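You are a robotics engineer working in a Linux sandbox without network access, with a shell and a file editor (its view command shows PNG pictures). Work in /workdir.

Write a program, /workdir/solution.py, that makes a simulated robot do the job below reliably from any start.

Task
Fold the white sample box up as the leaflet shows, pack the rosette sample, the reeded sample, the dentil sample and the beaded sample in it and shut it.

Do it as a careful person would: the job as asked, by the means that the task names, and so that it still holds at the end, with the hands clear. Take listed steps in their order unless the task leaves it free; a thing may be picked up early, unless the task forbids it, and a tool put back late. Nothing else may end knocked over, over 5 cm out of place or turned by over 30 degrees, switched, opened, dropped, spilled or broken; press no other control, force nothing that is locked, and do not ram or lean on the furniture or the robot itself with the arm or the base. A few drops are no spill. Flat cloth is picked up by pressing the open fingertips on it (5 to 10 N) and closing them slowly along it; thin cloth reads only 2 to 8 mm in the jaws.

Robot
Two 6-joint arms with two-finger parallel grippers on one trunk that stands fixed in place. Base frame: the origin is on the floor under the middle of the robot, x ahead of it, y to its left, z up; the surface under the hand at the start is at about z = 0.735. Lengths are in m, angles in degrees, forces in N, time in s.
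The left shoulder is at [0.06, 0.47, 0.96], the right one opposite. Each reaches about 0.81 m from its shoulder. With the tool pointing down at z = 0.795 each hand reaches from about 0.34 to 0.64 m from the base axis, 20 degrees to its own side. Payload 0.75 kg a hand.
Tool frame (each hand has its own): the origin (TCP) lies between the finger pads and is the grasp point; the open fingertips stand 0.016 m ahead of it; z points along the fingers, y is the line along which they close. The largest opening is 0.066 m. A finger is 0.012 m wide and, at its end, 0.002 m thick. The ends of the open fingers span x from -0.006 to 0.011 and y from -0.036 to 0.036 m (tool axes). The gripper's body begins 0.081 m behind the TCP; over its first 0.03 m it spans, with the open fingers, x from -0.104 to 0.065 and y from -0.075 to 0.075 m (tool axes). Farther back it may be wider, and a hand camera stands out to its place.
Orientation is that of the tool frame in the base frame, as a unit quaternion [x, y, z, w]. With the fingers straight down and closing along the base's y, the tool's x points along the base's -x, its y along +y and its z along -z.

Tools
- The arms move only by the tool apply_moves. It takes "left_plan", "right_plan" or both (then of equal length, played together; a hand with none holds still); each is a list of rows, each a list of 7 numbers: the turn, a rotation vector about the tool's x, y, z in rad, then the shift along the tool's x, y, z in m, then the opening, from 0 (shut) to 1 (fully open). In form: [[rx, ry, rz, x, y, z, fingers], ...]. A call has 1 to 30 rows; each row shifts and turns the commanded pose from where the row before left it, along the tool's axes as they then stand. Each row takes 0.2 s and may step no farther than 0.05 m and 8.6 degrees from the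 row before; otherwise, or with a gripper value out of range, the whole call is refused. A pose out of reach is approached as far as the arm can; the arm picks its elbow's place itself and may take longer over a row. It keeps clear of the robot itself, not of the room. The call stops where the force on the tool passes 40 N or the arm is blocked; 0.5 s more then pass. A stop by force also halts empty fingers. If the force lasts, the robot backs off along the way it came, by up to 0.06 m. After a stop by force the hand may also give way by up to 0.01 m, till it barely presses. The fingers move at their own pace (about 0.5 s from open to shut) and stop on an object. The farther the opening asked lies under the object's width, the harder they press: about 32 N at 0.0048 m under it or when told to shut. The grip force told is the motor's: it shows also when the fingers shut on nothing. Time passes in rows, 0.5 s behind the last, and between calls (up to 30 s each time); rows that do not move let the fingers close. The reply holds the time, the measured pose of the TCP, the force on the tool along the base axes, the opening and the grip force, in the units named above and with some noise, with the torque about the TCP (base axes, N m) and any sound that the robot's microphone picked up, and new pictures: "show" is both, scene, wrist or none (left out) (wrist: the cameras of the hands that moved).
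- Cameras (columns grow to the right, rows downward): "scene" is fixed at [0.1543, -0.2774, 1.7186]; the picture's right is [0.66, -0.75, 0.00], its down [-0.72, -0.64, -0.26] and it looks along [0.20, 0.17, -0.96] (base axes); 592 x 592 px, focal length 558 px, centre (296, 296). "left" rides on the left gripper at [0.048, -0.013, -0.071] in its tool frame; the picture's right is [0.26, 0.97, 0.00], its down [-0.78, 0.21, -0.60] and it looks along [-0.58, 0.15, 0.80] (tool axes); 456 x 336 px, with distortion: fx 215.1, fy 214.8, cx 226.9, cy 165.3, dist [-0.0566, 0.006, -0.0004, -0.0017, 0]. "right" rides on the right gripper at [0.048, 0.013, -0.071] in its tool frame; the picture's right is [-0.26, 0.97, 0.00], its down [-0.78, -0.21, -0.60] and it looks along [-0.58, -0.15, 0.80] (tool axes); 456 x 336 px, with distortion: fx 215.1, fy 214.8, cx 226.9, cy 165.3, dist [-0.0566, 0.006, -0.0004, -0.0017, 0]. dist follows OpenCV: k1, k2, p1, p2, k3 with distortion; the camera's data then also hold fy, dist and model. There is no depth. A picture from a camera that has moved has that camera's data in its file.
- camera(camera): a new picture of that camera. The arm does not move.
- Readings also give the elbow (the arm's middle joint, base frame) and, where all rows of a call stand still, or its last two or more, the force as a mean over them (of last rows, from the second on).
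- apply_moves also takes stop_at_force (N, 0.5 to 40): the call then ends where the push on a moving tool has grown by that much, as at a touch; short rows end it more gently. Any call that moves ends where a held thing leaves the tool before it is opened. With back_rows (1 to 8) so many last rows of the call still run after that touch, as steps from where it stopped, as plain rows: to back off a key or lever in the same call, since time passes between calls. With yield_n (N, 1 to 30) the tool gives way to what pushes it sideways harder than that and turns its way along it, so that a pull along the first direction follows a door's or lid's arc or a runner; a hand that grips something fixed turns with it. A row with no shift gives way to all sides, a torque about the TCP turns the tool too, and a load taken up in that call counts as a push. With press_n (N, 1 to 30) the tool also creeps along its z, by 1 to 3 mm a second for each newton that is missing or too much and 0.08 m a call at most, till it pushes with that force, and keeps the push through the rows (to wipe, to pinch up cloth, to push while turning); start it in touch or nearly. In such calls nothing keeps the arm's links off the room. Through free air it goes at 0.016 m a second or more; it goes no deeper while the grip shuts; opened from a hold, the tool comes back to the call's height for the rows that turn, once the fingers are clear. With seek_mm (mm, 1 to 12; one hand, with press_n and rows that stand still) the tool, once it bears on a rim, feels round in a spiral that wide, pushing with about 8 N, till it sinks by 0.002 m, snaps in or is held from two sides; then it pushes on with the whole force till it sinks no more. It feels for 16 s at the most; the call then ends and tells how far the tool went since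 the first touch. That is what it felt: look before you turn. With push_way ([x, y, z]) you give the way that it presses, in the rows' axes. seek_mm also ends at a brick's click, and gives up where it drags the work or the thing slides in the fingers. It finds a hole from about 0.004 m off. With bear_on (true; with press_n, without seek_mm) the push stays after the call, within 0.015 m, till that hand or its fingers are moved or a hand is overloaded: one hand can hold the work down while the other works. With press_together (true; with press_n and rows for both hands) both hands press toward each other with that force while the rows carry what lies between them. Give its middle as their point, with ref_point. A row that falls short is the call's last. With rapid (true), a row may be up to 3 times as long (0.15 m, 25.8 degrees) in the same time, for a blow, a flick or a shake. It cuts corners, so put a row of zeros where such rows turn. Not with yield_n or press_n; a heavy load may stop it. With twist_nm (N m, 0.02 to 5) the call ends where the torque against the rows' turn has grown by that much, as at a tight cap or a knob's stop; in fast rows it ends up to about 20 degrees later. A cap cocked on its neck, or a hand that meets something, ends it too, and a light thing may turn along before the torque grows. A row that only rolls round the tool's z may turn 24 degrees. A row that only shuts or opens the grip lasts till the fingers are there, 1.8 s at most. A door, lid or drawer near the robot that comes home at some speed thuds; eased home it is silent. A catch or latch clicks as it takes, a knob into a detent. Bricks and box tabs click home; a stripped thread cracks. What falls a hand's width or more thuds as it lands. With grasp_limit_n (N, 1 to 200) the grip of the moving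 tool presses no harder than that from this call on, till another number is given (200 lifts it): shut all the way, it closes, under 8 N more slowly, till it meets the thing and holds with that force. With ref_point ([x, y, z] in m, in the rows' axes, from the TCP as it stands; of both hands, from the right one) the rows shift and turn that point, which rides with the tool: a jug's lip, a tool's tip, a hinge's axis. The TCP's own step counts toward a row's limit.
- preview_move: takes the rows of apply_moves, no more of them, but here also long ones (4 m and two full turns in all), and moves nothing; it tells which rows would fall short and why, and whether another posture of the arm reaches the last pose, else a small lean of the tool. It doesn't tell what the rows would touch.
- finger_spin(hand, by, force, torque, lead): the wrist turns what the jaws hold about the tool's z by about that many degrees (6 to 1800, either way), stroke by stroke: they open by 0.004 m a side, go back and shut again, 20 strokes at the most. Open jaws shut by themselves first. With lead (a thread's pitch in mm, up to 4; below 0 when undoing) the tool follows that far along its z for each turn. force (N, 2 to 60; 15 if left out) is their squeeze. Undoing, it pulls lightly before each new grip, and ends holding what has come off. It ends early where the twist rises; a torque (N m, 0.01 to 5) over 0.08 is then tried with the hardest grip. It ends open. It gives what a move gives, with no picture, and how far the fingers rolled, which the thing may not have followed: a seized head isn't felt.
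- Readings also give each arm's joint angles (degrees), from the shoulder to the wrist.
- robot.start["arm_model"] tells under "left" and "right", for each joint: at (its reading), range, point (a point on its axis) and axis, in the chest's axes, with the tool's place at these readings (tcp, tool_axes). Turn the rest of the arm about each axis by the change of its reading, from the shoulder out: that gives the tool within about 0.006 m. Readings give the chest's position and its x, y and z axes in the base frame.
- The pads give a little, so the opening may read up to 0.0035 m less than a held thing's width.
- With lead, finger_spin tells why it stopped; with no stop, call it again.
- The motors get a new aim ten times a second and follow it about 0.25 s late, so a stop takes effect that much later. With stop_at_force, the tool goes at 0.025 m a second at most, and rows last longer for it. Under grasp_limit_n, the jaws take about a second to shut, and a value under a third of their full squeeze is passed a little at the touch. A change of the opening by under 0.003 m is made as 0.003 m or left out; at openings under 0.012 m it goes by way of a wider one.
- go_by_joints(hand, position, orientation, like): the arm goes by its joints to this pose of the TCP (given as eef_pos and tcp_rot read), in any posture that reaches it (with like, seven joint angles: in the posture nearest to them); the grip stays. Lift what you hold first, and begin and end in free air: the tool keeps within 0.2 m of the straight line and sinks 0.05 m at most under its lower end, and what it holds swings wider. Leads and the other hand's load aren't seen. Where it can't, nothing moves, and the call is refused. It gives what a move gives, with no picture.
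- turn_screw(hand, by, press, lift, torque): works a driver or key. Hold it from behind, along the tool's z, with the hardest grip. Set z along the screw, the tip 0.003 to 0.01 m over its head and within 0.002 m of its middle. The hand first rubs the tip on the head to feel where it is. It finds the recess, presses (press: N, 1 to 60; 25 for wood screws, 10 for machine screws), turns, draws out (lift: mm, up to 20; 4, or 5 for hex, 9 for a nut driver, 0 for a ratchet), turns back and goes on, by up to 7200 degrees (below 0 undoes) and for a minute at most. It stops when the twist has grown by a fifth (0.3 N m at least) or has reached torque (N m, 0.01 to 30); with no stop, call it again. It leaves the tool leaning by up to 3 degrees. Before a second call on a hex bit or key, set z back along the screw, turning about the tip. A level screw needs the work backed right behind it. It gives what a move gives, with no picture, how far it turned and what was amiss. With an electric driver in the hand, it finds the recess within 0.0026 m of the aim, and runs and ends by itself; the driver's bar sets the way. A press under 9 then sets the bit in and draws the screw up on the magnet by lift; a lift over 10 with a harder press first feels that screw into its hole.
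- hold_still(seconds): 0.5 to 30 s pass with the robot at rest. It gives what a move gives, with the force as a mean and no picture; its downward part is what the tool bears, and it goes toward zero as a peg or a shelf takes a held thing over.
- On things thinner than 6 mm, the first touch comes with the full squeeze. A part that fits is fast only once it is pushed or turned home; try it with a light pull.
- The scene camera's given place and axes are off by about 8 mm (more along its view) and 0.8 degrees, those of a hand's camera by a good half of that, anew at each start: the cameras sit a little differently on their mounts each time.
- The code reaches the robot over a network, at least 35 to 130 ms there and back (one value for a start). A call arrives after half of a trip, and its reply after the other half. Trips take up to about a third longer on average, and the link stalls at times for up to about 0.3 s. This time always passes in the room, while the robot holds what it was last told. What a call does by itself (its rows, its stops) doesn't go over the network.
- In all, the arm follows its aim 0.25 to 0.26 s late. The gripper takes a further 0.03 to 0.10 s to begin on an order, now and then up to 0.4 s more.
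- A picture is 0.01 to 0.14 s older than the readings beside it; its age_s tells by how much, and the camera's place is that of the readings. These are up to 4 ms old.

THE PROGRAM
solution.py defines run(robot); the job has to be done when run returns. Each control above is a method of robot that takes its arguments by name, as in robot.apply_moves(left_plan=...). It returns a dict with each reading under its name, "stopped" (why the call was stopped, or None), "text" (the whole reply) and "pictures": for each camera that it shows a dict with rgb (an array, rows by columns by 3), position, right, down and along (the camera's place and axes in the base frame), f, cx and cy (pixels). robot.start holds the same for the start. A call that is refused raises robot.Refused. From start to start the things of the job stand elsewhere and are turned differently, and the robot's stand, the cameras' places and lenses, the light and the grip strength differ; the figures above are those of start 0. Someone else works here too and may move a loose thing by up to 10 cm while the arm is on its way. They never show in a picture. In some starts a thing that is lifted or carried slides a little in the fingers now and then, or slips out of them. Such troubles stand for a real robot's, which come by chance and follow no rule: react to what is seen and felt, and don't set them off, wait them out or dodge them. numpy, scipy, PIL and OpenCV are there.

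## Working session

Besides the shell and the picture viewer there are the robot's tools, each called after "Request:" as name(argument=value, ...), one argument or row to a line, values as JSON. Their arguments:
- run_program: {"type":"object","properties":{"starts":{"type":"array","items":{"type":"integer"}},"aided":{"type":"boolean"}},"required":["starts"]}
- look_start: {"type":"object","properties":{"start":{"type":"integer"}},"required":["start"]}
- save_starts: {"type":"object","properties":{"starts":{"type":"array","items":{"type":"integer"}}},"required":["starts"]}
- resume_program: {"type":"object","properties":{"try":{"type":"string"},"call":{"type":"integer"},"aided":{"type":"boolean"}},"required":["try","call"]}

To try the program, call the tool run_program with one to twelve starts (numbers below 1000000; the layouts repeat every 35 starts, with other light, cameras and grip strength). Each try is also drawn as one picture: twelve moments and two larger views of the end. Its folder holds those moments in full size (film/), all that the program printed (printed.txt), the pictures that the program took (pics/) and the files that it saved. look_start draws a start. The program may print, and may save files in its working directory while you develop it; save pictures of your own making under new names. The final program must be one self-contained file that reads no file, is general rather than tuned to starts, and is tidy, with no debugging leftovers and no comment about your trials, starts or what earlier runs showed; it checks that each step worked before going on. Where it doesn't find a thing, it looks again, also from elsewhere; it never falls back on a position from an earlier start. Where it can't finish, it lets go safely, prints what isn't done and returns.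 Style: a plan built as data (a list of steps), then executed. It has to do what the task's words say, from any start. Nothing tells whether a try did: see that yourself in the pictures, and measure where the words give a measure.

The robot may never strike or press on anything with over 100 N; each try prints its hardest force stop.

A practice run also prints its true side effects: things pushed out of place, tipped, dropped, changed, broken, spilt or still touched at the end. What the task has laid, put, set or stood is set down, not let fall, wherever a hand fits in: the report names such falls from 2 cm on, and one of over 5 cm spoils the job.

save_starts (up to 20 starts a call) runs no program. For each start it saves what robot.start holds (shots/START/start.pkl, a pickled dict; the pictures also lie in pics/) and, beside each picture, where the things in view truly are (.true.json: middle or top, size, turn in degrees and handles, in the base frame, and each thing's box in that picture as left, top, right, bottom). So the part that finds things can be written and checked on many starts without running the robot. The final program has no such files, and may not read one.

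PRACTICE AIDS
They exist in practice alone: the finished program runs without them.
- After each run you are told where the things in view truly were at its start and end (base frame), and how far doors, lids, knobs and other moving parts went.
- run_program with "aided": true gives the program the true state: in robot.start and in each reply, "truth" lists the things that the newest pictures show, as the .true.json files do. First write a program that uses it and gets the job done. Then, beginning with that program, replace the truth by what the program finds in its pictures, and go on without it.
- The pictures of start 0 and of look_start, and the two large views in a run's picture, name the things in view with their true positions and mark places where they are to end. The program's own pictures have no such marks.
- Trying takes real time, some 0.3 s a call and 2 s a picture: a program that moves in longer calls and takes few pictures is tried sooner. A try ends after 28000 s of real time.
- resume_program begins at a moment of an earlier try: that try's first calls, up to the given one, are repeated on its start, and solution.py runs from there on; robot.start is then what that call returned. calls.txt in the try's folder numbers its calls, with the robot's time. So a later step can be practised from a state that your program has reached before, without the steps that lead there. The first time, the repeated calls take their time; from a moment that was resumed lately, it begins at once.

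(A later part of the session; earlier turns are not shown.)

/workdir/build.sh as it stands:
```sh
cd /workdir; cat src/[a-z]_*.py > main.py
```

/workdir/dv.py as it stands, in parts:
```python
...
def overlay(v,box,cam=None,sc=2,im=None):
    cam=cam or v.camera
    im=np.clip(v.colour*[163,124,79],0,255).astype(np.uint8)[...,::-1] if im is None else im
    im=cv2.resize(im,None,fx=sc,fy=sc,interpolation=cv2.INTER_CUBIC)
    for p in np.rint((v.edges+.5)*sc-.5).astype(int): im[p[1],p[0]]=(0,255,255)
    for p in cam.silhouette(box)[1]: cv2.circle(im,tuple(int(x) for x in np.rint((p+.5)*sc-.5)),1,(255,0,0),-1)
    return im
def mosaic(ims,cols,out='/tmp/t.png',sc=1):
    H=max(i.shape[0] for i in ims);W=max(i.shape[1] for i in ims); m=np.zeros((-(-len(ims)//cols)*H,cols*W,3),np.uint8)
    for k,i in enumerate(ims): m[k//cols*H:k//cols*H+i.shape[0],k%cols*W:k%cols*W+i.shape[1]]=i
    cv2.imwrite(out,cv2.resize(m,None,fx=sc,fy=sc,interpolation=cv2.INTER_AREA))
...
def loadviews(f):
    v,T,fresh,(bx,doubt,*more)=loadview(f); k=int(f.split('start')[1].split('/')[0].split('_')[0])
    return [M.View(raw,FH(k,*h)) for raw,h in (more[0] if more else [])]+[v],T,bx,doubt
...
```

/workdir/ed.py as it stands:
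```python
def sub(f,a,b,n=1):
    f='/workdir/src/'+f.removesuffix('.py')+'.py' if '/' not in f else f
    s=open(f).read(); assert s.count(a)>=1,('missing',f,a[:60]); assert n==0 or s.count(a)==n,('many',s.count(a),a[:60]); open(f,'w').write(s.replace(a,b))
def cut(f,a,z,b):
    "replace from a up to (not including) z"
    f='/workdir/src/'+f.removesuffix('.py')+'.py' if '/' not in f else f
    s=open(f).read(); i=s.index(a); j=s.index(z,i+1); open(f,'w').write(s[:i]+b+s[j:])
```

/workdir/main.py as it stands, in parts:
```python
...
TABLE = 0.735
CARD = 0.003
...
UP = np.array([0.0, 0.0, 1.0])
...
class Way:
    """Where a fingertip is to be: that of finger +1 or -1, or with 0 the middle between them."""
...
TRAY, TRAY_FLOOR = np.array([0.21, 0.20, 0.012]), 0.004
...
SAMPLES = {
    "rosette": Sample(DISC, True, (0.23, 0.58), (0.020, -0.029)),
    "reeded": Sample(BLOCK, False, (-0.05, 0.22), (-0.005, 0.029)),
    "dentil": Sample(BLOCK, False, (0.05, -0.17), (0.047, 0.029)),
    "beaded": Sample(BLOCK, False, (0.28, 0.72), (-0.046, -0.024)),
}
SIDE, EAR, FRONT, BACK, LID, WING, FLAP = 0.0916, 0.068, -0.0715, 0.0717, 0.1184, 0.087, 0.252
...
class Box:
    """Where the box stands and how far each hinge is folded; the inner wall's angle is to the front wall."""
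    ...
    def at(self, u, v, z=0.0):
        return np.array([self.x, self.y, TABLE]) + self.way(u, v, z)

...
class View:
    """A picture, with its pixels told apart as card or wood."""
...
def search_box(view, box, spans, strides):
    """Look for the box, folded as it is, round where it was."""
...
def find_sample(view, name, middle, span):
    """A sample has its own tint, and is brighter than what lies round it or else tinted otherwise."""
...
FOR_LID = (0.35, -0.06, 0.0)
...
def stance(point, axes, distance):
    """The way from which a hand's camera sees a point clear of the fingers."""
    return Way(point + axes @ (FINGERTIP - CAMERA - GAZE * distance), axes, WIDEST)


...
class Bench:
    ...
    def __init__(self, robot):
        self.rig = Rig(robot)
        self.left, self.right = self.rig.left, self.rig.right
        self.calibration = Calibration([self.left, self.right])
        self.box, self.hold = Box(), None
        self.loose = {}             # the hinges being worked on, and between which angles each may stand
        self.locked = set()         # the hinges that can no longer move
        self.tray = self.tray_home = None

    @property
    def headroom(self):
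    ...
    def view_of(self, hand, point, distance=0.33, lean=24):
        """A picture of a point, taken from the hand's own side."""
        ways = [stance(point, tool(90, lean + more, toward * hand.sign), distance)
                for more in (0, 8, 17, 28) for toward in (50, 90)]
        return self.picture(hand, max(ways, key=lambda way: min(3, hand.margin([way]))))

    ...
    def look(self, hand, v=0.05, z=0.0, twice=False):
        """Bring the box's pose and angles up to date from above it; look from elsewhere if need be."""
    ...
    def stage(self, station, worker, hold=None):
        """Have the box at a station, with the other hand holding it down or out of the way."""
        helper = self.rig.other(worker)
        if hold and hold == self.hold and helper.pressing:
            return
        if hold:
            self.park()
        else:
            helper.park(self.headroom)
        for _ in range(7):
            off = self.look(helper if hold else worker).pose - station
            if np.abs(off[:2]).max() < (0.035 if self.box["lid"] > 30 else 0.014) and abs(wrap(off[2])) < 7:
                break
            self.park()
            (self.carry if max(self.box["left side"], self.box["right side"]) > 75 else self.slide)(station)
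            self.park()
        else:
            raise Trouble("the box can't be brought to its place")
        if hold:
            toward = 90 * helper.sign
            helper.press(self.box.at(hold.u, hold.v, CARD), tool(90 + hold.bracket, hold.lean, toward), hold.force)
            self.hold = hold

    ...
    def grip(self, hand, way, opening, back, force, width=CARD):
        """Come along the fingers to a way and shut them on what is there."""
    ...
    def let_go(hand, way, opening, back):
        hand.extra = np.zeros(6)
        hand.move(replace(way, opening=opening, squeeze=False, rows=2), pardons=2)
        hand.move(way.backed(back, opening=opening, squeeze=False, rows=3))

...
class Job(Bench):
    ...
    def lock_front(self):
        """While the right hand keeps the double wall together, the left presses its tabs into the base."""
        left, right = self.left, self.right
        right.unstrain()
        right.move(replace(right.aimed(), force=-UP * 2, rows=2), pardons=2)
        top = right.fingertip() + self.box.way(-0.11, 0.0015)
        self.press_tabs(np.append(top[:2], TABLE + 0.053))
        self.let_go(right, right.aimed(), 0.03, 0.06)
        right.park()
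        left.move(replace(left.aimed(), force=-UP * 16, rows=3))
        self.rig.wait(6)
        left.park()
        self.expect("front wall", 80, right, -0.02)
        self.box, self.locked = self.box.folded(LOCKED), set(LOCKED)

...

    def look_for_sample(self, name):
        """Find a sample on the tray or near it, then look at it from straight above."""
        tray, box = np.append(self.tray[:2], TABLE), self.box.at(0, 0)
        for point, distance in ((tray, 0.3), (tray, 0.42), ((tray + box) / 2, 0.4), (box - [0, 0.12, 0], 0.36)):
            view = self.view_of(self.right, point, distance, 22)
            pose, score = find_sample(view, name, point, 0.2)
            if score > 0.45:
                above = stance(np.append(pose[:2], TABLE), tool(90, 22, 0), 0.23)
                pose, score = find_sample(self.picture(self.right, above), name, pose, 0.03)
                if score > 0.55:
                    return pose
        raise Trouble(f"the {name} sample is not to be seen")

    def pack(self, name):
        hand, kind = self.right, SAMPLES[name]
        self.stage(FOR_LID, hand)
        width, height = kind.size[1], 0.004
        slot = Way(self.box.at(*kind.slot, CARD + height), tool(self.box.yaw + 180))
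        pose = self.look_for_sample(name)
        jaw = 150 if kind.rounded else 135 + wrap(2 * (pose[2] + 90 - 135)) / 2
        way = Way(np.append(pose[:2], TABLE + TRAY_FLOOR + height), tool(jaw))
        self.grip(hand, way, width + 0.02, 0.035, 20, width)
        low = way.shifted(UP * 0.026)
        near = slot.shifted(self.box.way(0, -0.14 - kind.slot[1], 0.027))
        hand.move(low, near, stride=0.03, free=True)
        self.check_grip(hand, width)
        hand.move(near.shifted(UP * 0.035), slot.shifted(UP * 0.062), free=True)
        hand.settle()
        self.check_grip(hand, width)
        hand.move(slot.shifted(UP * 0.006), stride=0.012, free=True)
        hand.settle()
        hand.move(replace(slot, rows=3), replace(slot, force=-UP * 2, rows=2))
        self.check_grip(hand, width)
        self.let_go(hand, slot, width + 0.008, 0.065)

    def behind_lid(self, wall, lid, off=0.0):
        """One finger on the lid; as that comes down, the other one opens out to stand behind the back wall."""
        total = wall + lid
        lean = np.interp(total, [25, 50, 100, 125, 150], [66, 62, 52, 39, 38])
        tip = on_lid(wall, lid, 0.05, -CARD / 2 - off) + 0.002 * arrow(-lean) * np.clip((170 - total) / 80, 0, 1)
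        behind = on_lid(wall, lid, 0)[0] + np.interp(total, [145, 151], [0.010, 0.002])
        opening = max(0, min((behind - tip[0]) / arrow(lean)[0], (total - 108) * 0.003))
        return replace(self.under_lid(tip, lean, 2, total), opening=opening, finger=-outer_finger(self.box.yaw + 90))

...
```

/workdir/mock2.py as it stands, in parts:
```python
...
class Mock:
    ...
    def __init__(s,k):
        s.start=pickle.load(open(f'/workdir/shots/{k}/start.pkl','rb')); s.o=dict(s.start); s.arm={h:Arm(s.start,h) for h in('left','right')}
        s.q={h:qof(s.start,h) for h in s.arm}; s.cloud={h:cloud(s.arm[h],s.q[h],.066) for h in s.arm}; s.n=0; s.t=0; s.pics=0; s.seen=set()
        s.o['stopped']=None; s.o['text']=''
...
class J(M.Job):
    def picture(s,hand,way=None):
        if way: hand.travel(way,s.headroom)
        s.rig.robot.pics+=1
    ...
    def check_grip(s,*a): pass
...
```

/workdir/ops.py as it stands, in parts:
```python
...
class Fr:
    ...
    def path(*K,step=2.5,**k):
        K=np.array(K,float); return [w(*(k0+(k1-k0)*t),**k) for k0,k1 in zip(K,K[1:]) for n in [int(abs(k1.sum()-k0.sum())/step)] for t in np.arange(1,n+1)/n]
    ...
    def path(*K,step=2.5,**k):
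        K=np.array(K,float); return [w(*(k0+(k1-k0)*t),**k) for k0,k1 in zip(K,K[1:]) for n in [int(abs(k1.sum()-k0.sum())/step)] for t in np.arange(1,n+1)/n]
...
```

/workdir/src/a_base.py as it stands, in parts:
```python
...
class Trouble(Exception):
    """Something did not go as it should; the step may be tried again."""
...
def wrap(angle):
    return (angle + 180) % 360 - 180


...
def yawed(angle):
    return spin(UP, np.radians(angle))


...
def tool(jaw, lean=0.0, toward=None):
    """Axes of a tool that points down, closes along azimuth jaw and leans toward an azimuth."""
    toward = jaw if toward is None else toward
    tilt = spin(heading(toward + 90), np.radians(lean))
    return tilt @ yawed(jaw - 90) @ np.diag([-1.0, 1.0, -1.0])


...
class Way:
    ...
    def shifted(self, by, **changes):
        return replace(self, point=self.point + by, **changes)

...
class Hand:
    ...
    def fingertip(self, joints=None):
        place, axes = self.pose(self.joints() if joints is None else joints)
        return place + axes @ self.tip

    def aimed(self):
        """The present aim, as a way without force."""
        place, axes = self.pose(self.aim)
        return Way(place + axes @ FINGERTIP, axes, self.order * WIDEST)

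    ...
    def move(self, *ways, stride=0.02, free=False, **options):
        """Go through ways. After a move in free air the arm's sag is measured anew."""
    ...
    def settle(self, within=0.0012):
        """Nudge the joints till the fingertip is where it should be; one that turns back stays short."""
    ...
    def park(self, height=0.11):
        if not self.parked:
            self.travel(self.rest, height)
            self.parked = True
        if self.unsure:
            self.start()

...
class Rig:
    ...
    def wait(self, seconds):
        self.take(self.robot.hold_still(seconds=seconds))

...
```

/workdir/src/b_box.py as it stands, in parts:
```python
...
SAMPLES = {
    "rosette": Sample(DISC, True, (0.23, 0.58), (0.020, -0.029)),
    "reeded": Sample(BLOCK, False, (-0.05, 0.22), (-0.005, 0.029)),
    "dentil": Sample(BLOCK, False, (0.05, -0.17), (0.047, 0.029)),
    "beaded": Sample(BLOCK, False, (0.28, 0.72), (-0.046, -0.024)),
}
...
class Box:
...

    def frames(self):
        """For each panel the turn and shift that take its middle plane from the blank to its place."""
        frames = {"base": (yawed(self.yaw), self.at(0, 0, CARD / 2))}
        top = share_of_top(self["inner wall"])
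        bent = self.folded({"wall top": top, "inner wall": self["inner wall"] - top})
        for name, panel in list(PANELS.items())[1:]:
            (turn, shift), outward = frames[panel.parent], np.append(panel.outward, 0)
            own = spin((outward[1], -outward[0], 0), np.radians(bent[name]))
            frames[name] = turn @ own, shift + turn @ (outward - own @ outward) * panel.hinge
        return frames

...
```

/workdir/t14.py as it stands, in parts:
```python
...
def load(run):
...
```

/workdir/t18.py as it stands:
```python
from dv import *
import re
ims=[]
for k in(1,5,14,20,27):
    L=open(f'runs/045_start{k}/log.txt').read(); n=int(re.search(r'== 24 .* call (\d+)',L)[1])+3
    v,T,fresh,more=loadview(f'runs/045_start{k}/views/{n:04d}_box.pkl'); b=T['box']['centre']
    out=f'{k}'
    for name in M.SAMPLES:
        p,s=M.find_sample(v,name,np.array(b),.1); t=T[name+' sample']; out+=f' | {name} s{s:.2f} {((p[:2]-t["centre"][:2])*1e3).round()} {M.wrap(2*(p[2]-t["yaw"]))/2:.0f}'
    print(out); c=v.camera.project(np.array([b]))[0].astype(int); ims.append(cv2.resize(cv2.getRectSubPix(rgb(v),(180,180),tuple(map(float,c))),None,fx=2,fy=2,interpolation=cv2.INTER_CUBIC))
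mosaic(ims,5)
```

```bash
cd /workdir; python3 t18.py 2>&1 | tail; cat > /tmp/p.py <<'EOF'
import sys; sys.path.insert(0,'/workdir')
from ed import *
sub('f_fold','''        self.let_go(right, right.aimed(), 0.03, 0.06)
        right.park()
        left.move(replace(left.aimed(), force=-UP * 16, rows=3))
        self.rig.wait(6)
        left.park()
''','''        right.move(replace(right.aimed(), opening=0.03, rows=2), pardons=2)
        left.move(replace(left.aimed(), force=-UP * 16, rows=3))
        self.rig.wait(6)
        left.park()
        right.park()
''')
sub('b_box','(0.020, -0.029)','(-0.046, 0.036)')
sub('b_box','(-0.005, 0.029)','(0.047, 0.031)')
sub('b_box','(0.047, 0.029)','(-0.047, -0.022)')
sub('b_box','(-0.046, -0.024)','(0.005, -0.023)')
sub('b_box','''    def frames(self):''','''    def surrounds(self, point):
        u, v, _ = yawed(-self.yaw) @ (point - self.at(0, 0))
        return abs(u) < SIDE and FRONT < v < BACK

    def frames(self):''')
cut('f_fold','    def look_for_sample','    def behind_lid','''    def look_for_sample(self, name):
        """Find a sample where the hand last had it, on the tray or near it; then look from straight above."""
        tray, box = np.append(self.tray[:2], TABLE), self.box.at(0, 0)
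        places = [(tray, 0.3, 0.2), (tray, 0.42, 0.2), ((tray + box) / 2, 0.4, 0.2), (box - [0, 0.12, 0], 0.36, 0.2)]
        if name in self.lost:
            places.insert(0, (np.append(self.lost[name][:2], TABLE), 0.26, 0.07))
        for point, distance, span in places:
            pose, score = find_sample(self.view_of(self.right, point, distance, 22), name, point, span)
            if score > 0.45:
                point = np.append(pose[:2], TABLE)
                above = self.picture(self.right, stance(point, tool(90, 22, 0), 0.23))
                pose, score = find_sample(above, name, pose, 0.03)
                if score > (0.45 if self.box.surrounds(point) else 0.55):
                    return pose
        raise Trouble(f"the {name} sample is not to be seen")

    def pack(self, name):
        """Carry a sample to its slot, low and never over another one. One that has slipped is taken up anew."""
        hand, kind = self.right, SAMPLES[name]
        self.stage(FOR_LID, hand)
        box, width, pose = self.box, kind.size[1], self.look_for_sample(name)
        slot = Way(box.at(*kind.slot, CARD + 0.004), tool(box.yaw + 180))
        point = np.append(pose[:2], TABLE + TRAY_FLOOR + 0.004)
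        inside = box.surrounds(point)
        jaw = box.yaw + 180 if inside else 135
        way = Way(point, tool(jaw if kind.rounded else jaw + wrap(2 * (pose[2] + 90 - jaw)) / 2))
        self.grip(hand, way, width + (0.012 if inside else 0.02), 0.06 if inside else 0.035, 20, width)
        try:
            if inside:
                hand.move(way.shifted(UP * 0.012))
            else:
                near = slot.shifted(box.way(0, -0.14 - kind.slot[1], 0.027))
                hand.move(way.shifted(UP * 0.026), near, stride=0.03, free=True)
                self.check_grip(hand, width)
                hand.move(near.shifted(UP * 0.035), slot.shifted(UP * 0.062), free=True)
            hand.move(slot.shifted(UP * 0.012), stride=0.012, free=True)
            hand.settle(0.0025)
            hand.move(replace(slot, rows=6), replace(slot, force=-UP * 2, rows=2))
            self.check_grip(hand, width)
        finally:
            self.lost[name] = hand.fingertip()
        self.let_go(hand, slot, width + 0.008, 0.065)
        if np.linalg.norm(self.look(hand).at(*kind.slot) - box.at(*kind.slot)) > 0.012:
            raise Trouble("the box has been moved from under the sample")

''')
sub('e_job','''        self.tray = self.tray_home = None
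''','''        self.tray = self.tray_home = None
        self.lost = {}              # where each sample has left the jaws
''')
sub('e_job','for _ in range(7):','for _ in range(9):')
EOF
python3 /tmp/p.py && sh build.sh && python3 mock2.py 1,5,9 | grep -v "{'leaflet': -\?[0-9]*} "
```

```text
1 | rosette s0.60 [43. 15.] 27 | reeded s0.91 [2. 6.] 1 | dentil s0.99 [1. 7.] 1 | beaded s0.55 [-65. 438.] 49
5 | rosette s0.48 [41. 13.] 11 | reeded s0.95 [-1.  6.] 2 | dentil s0.99 [-3.  7.] 0 | beaded s0.62 [ 84. 417.] -50
14 | rosette s0.57 [-2.  5.] 87 | reeded s0.89 [-5. -2.] 0 | dentil s0.99 [-6. -2.] -0 | beaded s0.58 [-10. 351.] -62
20 | rosette s0.53 [1. 2.] -42 | reeded s0.85 [-0.  2.] 4 | dentil s0.97 [0. 3.] 2 | beaded s0.49 [-134.  400.] -20
27 | rosette s0.51 [31.  7.] -74 | reeded s0.96 [-0.  1.] -0 | dentil s0.99 [-2.  0.] 2 | beaded s0.51 [-103.  543.] -49
  start the front wall ['right'] {'body-box': 8} ['start_front:1324', 'start_fold:1261', 'pinch_up:1246']
  start the front wall ['right'] {'limit': 5, 'body-box': 8} ['start_front:1324', 'start_fold:1261', 'pinch_up:1248']
  start the front wall ['right'] {'limit': 5, 'body-box': 10} ['start_front:1324', 'start_fold:1261', 'pinch_up:1252']
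  loosen the front wall's creases ['right'] {'hands': 11} ['break_front:1331', 'sweep:1280']
  roll the front wall over ['right'] {'body-box': 11} ['roll_front:1373']
  lock the front wall's tabs ['left'] {'slab': 11} ['lock_front:1404', 'press_tabs:1389', 'press:371']
  lock the front wall's tabs ['left'] {'slab': 11} ['lock_front:1406']
  lock the front wall's tabs ['left'] {'hands': 12} ['lock_front:1408', 'park:390', 'travel:356']
  fold the right wing ['left'] {'limit': 4} ['roll_panel:1301', 'grip:1134', 'travel:356']
  fold the right wing ['left'] {'body-box': 2} ['fold_wing:1465', 'roll_panel:1302']
  fold the right wing ['left'] {'body-box': 3} ['fold_wing:1465', 'roll_panel:1305']
  shut the box ['left'] {'body-box': 2} ['shut:1616', 'lower_lid:1557']
  shut the box ['left'] {'body-box': 1} ['shut:1616', 'lower_lid:1562']
  shut the box ['left'] {'body-box': 5} ['shut:1620']
  shut the box ['left'] {'body-box': 5} ['park:962', 'park:390', 'travel:356']
  make room for the tray ['right'] {'body-box': 11} ['push_box_away:1644']
1 calls 442 pics 121 t 1193
  start the front wall ['right'] {'body-box': 8} ['start_front:1324', 'start_fold:1261', 'pinch_up:1246']
  start the front wall ['right'] {'limit': 5, 'body-box': 8} ['start_front:1324', 'start_fold:1261', 'pinch_up:1248']
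  start the front wall ['right'] {'limit': 5, 'body-box': 10} ['start_front:1324', 'start_fold:1261', 'pinch_up:1252']
  loosen the front wall's creases ['right'] {'hands': 11} ['break_front:1331', 'sweep:1280']
  roll the front wall over ['right'] {'body-box': 11} ['roll_front:1373']
  lock the front wall's tabs ['left'] {'slab': 11} ['lock_front:1404', 'press_tabs:1389', 'press:371']
  lock the front wall's tabs ['left'] {'slab': 11} ['lock_front:1406']
  lock the front wall's tabs ['left'] {'hands': 12} ['lock_front:1408', 'park:390', 'travel:356']
  fold the right wing ['left'] {'limit': 4} ['roll_panel:1301', 'grip:1134', 'travel:356']
  fold the right wing ['left'] {'body-box': 2} ['fold_wing:1465', 'roll_panel:1302']
  fold the right wing ['left'] {'body-box': 3} ['fold_wing:1465', 'roll_panel:1305']
  shut the box ['left'] {'body-box': 2} ['shut:1616', 'lower_lid:1557']
  shut the box ['left'] {'body-box': 1} ['shut:1616', 'lower_lid:1562']
  shut the box ['left'] {'body-box': 5} ['shut:1620']
  shut the box ['left'] {'body-box': 5} ['park:962', 'park:390', 'travel:356']
  make room for the tray ['right'] {'body-box': 0} ['push_box_away:1644']
5 calls 446 pics 121 t 1203
  find the blank and calibrate the arms ['right'] {'limit': 1} ['survey:1216', 'travel:356']
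  find the blank and calibrate the arms ['right'] {'limit': 1} ['park:962', 'park:390', 'travel:356']
  start the front wall ['right'] {'body-box': 8} ['start_front:1324', 'start_fold:1261', 'pinch_up:1246']
  start the front wall ['right'] {'limit': 5, 'body-box': 8} ['start_front:1324', 'start_fold:1261', 'pinch_up:1248']
  start the front wall ['right'] {'limit': 5, 'body-box': 10} ['start_front:1324', 'start_fold:1261', 'pinch_up:1252']
  loosen the front wall's creases ['right'] {'hands': 11} ['break_front:1331', 'sweep:1280']
  roll the front wall over ['right'] {'body-box': 11} ['roll_front:1373']
  lock the front wall's tabs ['left'] {'slab': 11} ['lock_front:1404', 'press_tabs:1389', 'press:371']
  lock the front wall's tabs ['left'] {'slab': 11} ['lock_front:1406']
  lock the front wall's tabs ['left'] {'hands': 12} ['lock_front:1408', 'park:390', 'travel:356']
  fold the right wing ['left'] {'limit': 4} ['roll_panel:1301', 'grip:1134', 'travel:356']
  fold the right wing ['left'] {'body-box': 2} ['fold_wing:1465', 'roll_panel:1302']
  fold the right wing ['left'] {'body-box': 3} ['fold_wing:1465', 'roll_panel:1305']
  shut the box ['left'] {'body-box': 2} ['shut:1616', 'lower_lid:1557']
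  shut the box ['left'] {'body-box': 1} ['shut:1616', 'lower_lid:1562']
  shut the box ['left'] {'body-box': 5} ['shut:1620']
  shut the box ['left'] {'body-box': 5} ['park:962', 'park:390', 'travel:356']
  make room for the tray ['right'] {'body-box': 1} ['push_box_away:1644']
9 calls 447 pics 121 t 1208
```

```bash
cd /workdir; cat > /tmp/p.py <<'EOF'
import sys; sys.path.insert(0,'/workdir')
from ed import *
sub('f_fold','places.insert(0, (np.append(self.lost[name][:2], TABLE), 0.26, 0.07))','places.insert(0, (np.append(self.lost[name][:2], TABLE), 0.26, 0.04))')
EOF
python3 /tmp/p.py && sh build.sh; cat > t19.py <<'EOF'
from dv import *
import sys,glob
# search_box over the whole table on scene pictures with a partly folded box
for f in sorted(glob.glob('runs/045_start9/pics/*scene*'))[:12]: print(f)
EOF
python3 t19.py; cat dv.py | head -40; ls runs | tail -8; du -sh runs; df -h /workdir | tail -1
```

```text
runs/045_start9/pics/000_scene.json
runs/045_start9/pics/000_scene.png
runs/045_start9/pics/003_scene.json
runs/045_start9/pics/003_scene.png
runs/045_start9/pics/059_scene.json
runs/045_start9/pics/059_scene.png
runs/045_start9/pics/515_scene.json
runs/045_start9/pics/515_scene.png
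runs/045_start9/pics/536_scene.json
runs/045_start9/pics/536_scene.png
runs/045_start9/pics/556_scene.json
runs/045_start9/pics/556_scene.png
"dev helpers for offline vision"
import pickle,json,glob,sys,time,numpy as np,cv2
import main as M
np.set_printoptions(precision=3,suppress=True,linewidth=170)
class Fake:
    def __init__(s,start): s.start=start
def labels(v):
    im=np.clip(v.colour*[163,124,79],0,255).astype(np.uint8); o=(im*.6).astype(np.uint8)
    o[v.card]+=np.uint8([0,0,100]); o[v.wood]+=np.uint8([0,60,0])
    for p in np.rint(v.edges).astype(int): o[p[1],p[0]]=(255,255,0)
    return o[...,::-1].copy()
def overlay(v,box,cam=None,sc=2,im=None):
    cam=cam or v.camera
    im=np.clip(v.colour*[163,124,79],0,255).astype(np.uint8)[...,::-1] if im is None else im
    im=cv2.resize(im,None,fx=sc,fy=sc,interpolation=cv2.INTER_CUBIC)
    for p in np.rint((v.edges+.5)*sc-.5).astype(int): im[p[1],p[0]]=(0,255,255)
    for p in cam.silhouette(box)[1]: cv2.circle(im,tuple(int(x) for x in np.rint((p+.5)*sc-.5)),1,(255,0,0),-1)
    return im
def mosaic(ims,cols,out='/tmp/t.png',sc=1):
    H=max(i.shape[0] for i in ims);W=max(i.shape[1] for i in ims); m=np.zeros((-(-len(ims)//cols)*H,cols*W,3),np.uint8)
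    for k,i in enumerate(ims): m[k//cols*H:k//cols*H+i.shape[0],k%cols*W:k%cols*W+i.shape[1]]=i
    cv2.imwrite(out,cv2.resize(m,None,fx=sc,fy=sc,interpolation=cv2.INTER_AREA))
def truth0(k):
    T={}
    for c in('scene','left','right'):
        for t in json.load(open(f'/workdir/shots/{k}/pics/000_{c}.true.json'))['things']: T[t['name']]=t
    return T
class FH:
    def __init__(s,k,side,joints,true,mount):
        s.arm=M.Arm(pickle.load(open(f'/workdir/shots/{k%35}/start.pkl','rb')),side); s.j=joints; s.true=s.arm.corrected(np.r_[true,np.zeros(6)]) if isinstance(true,np.ndarray) else true; s.mount=mount; s.side=side
    def joints(s): return s.j
def loadview(f):
    raw,h,T,fresh,*more=pickle.load(open(f,'rb')); k=int(f.split('start')[1].split('/')[0].split('_')[0])
    return M.View(raw,h and FH(k,*h)),T,fresh,more
def loadviews(f):
    v,T,fresh,(bx,doubt,*more)=loadview(f); k=int(f.split('start')[1].split('/')[0].split('_')[0])
    return [M.View(raw,FH(k,*h)) for raw,h in (more[0] if more else [])]+[v],T,bx,doubt
def truebox(T,ang={}):
    t=T['box']; return M.Box(*t['centre'][:2],t['yaw'],{**ang,**{n:x['now'] for n,x in T.items() if 'now' in x}})
def rgb(v): return np.clip(v.colour*[163,124,79],0,255).astype(np.uint8)[...,::-1].copy()
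043_start6
044_start6
045_start1
045_start14
045_start20
045_start27
045_start5
045_start9
964M	runs
/dev/vda        252G  2.5G   79G   4% /
```

```bash
cd /workdir; cat > t19.py <<'EOF'
from dv import *
from PIL import Image
import re
run='runs/045_start9'
def scene(n):
    j=json.load(open(f'{run}/pics/{n:03d}_scene.json')); j['rgb']=np.array(Image.open(f'{run}/pics/{n:03d}_scene.png').convert('RGB')); return j
fs=sorted(glob.glob(run+'/views/*_box.pkl'))
ims=[]
for n in(515,536,556):
    f=[f for f in fs if int(f.split('/')[-1][:4])<n][-1]; vs,T,bx,d=loadviews(f); j=scene(n)
    if 'position' not in j: print(j.keys())
    v=M.View(j); box=M.Box(.4,.08,0,bx[1]); t=time.time(); b,s=M.search_box(v,box,(.3,180),(.015,6)); print(n,b.pose,s,T['box']['centre'],T['box']['yaw'],time.time()-t); ims.append(overlay(v,b,sc=1))
mosaic(ims,3)
EOF
python3 t19.py
```

```text
515 [  0.46   0.23 -30.  ] 0.5477777777777777 [0.453, 0.237, 0.737] -30.0 3.1216492652893066
536 [  0.46   0.23 -30.  ] 0.5477777777777777 [0.453, 0.237, 0.737] -30.0 3.1372663974761963
556 [  0.46   0.23 -30.  ] 0.5477777777777777 [0.453, 0.237, 0.737] -30.0 2.970686197280884
```

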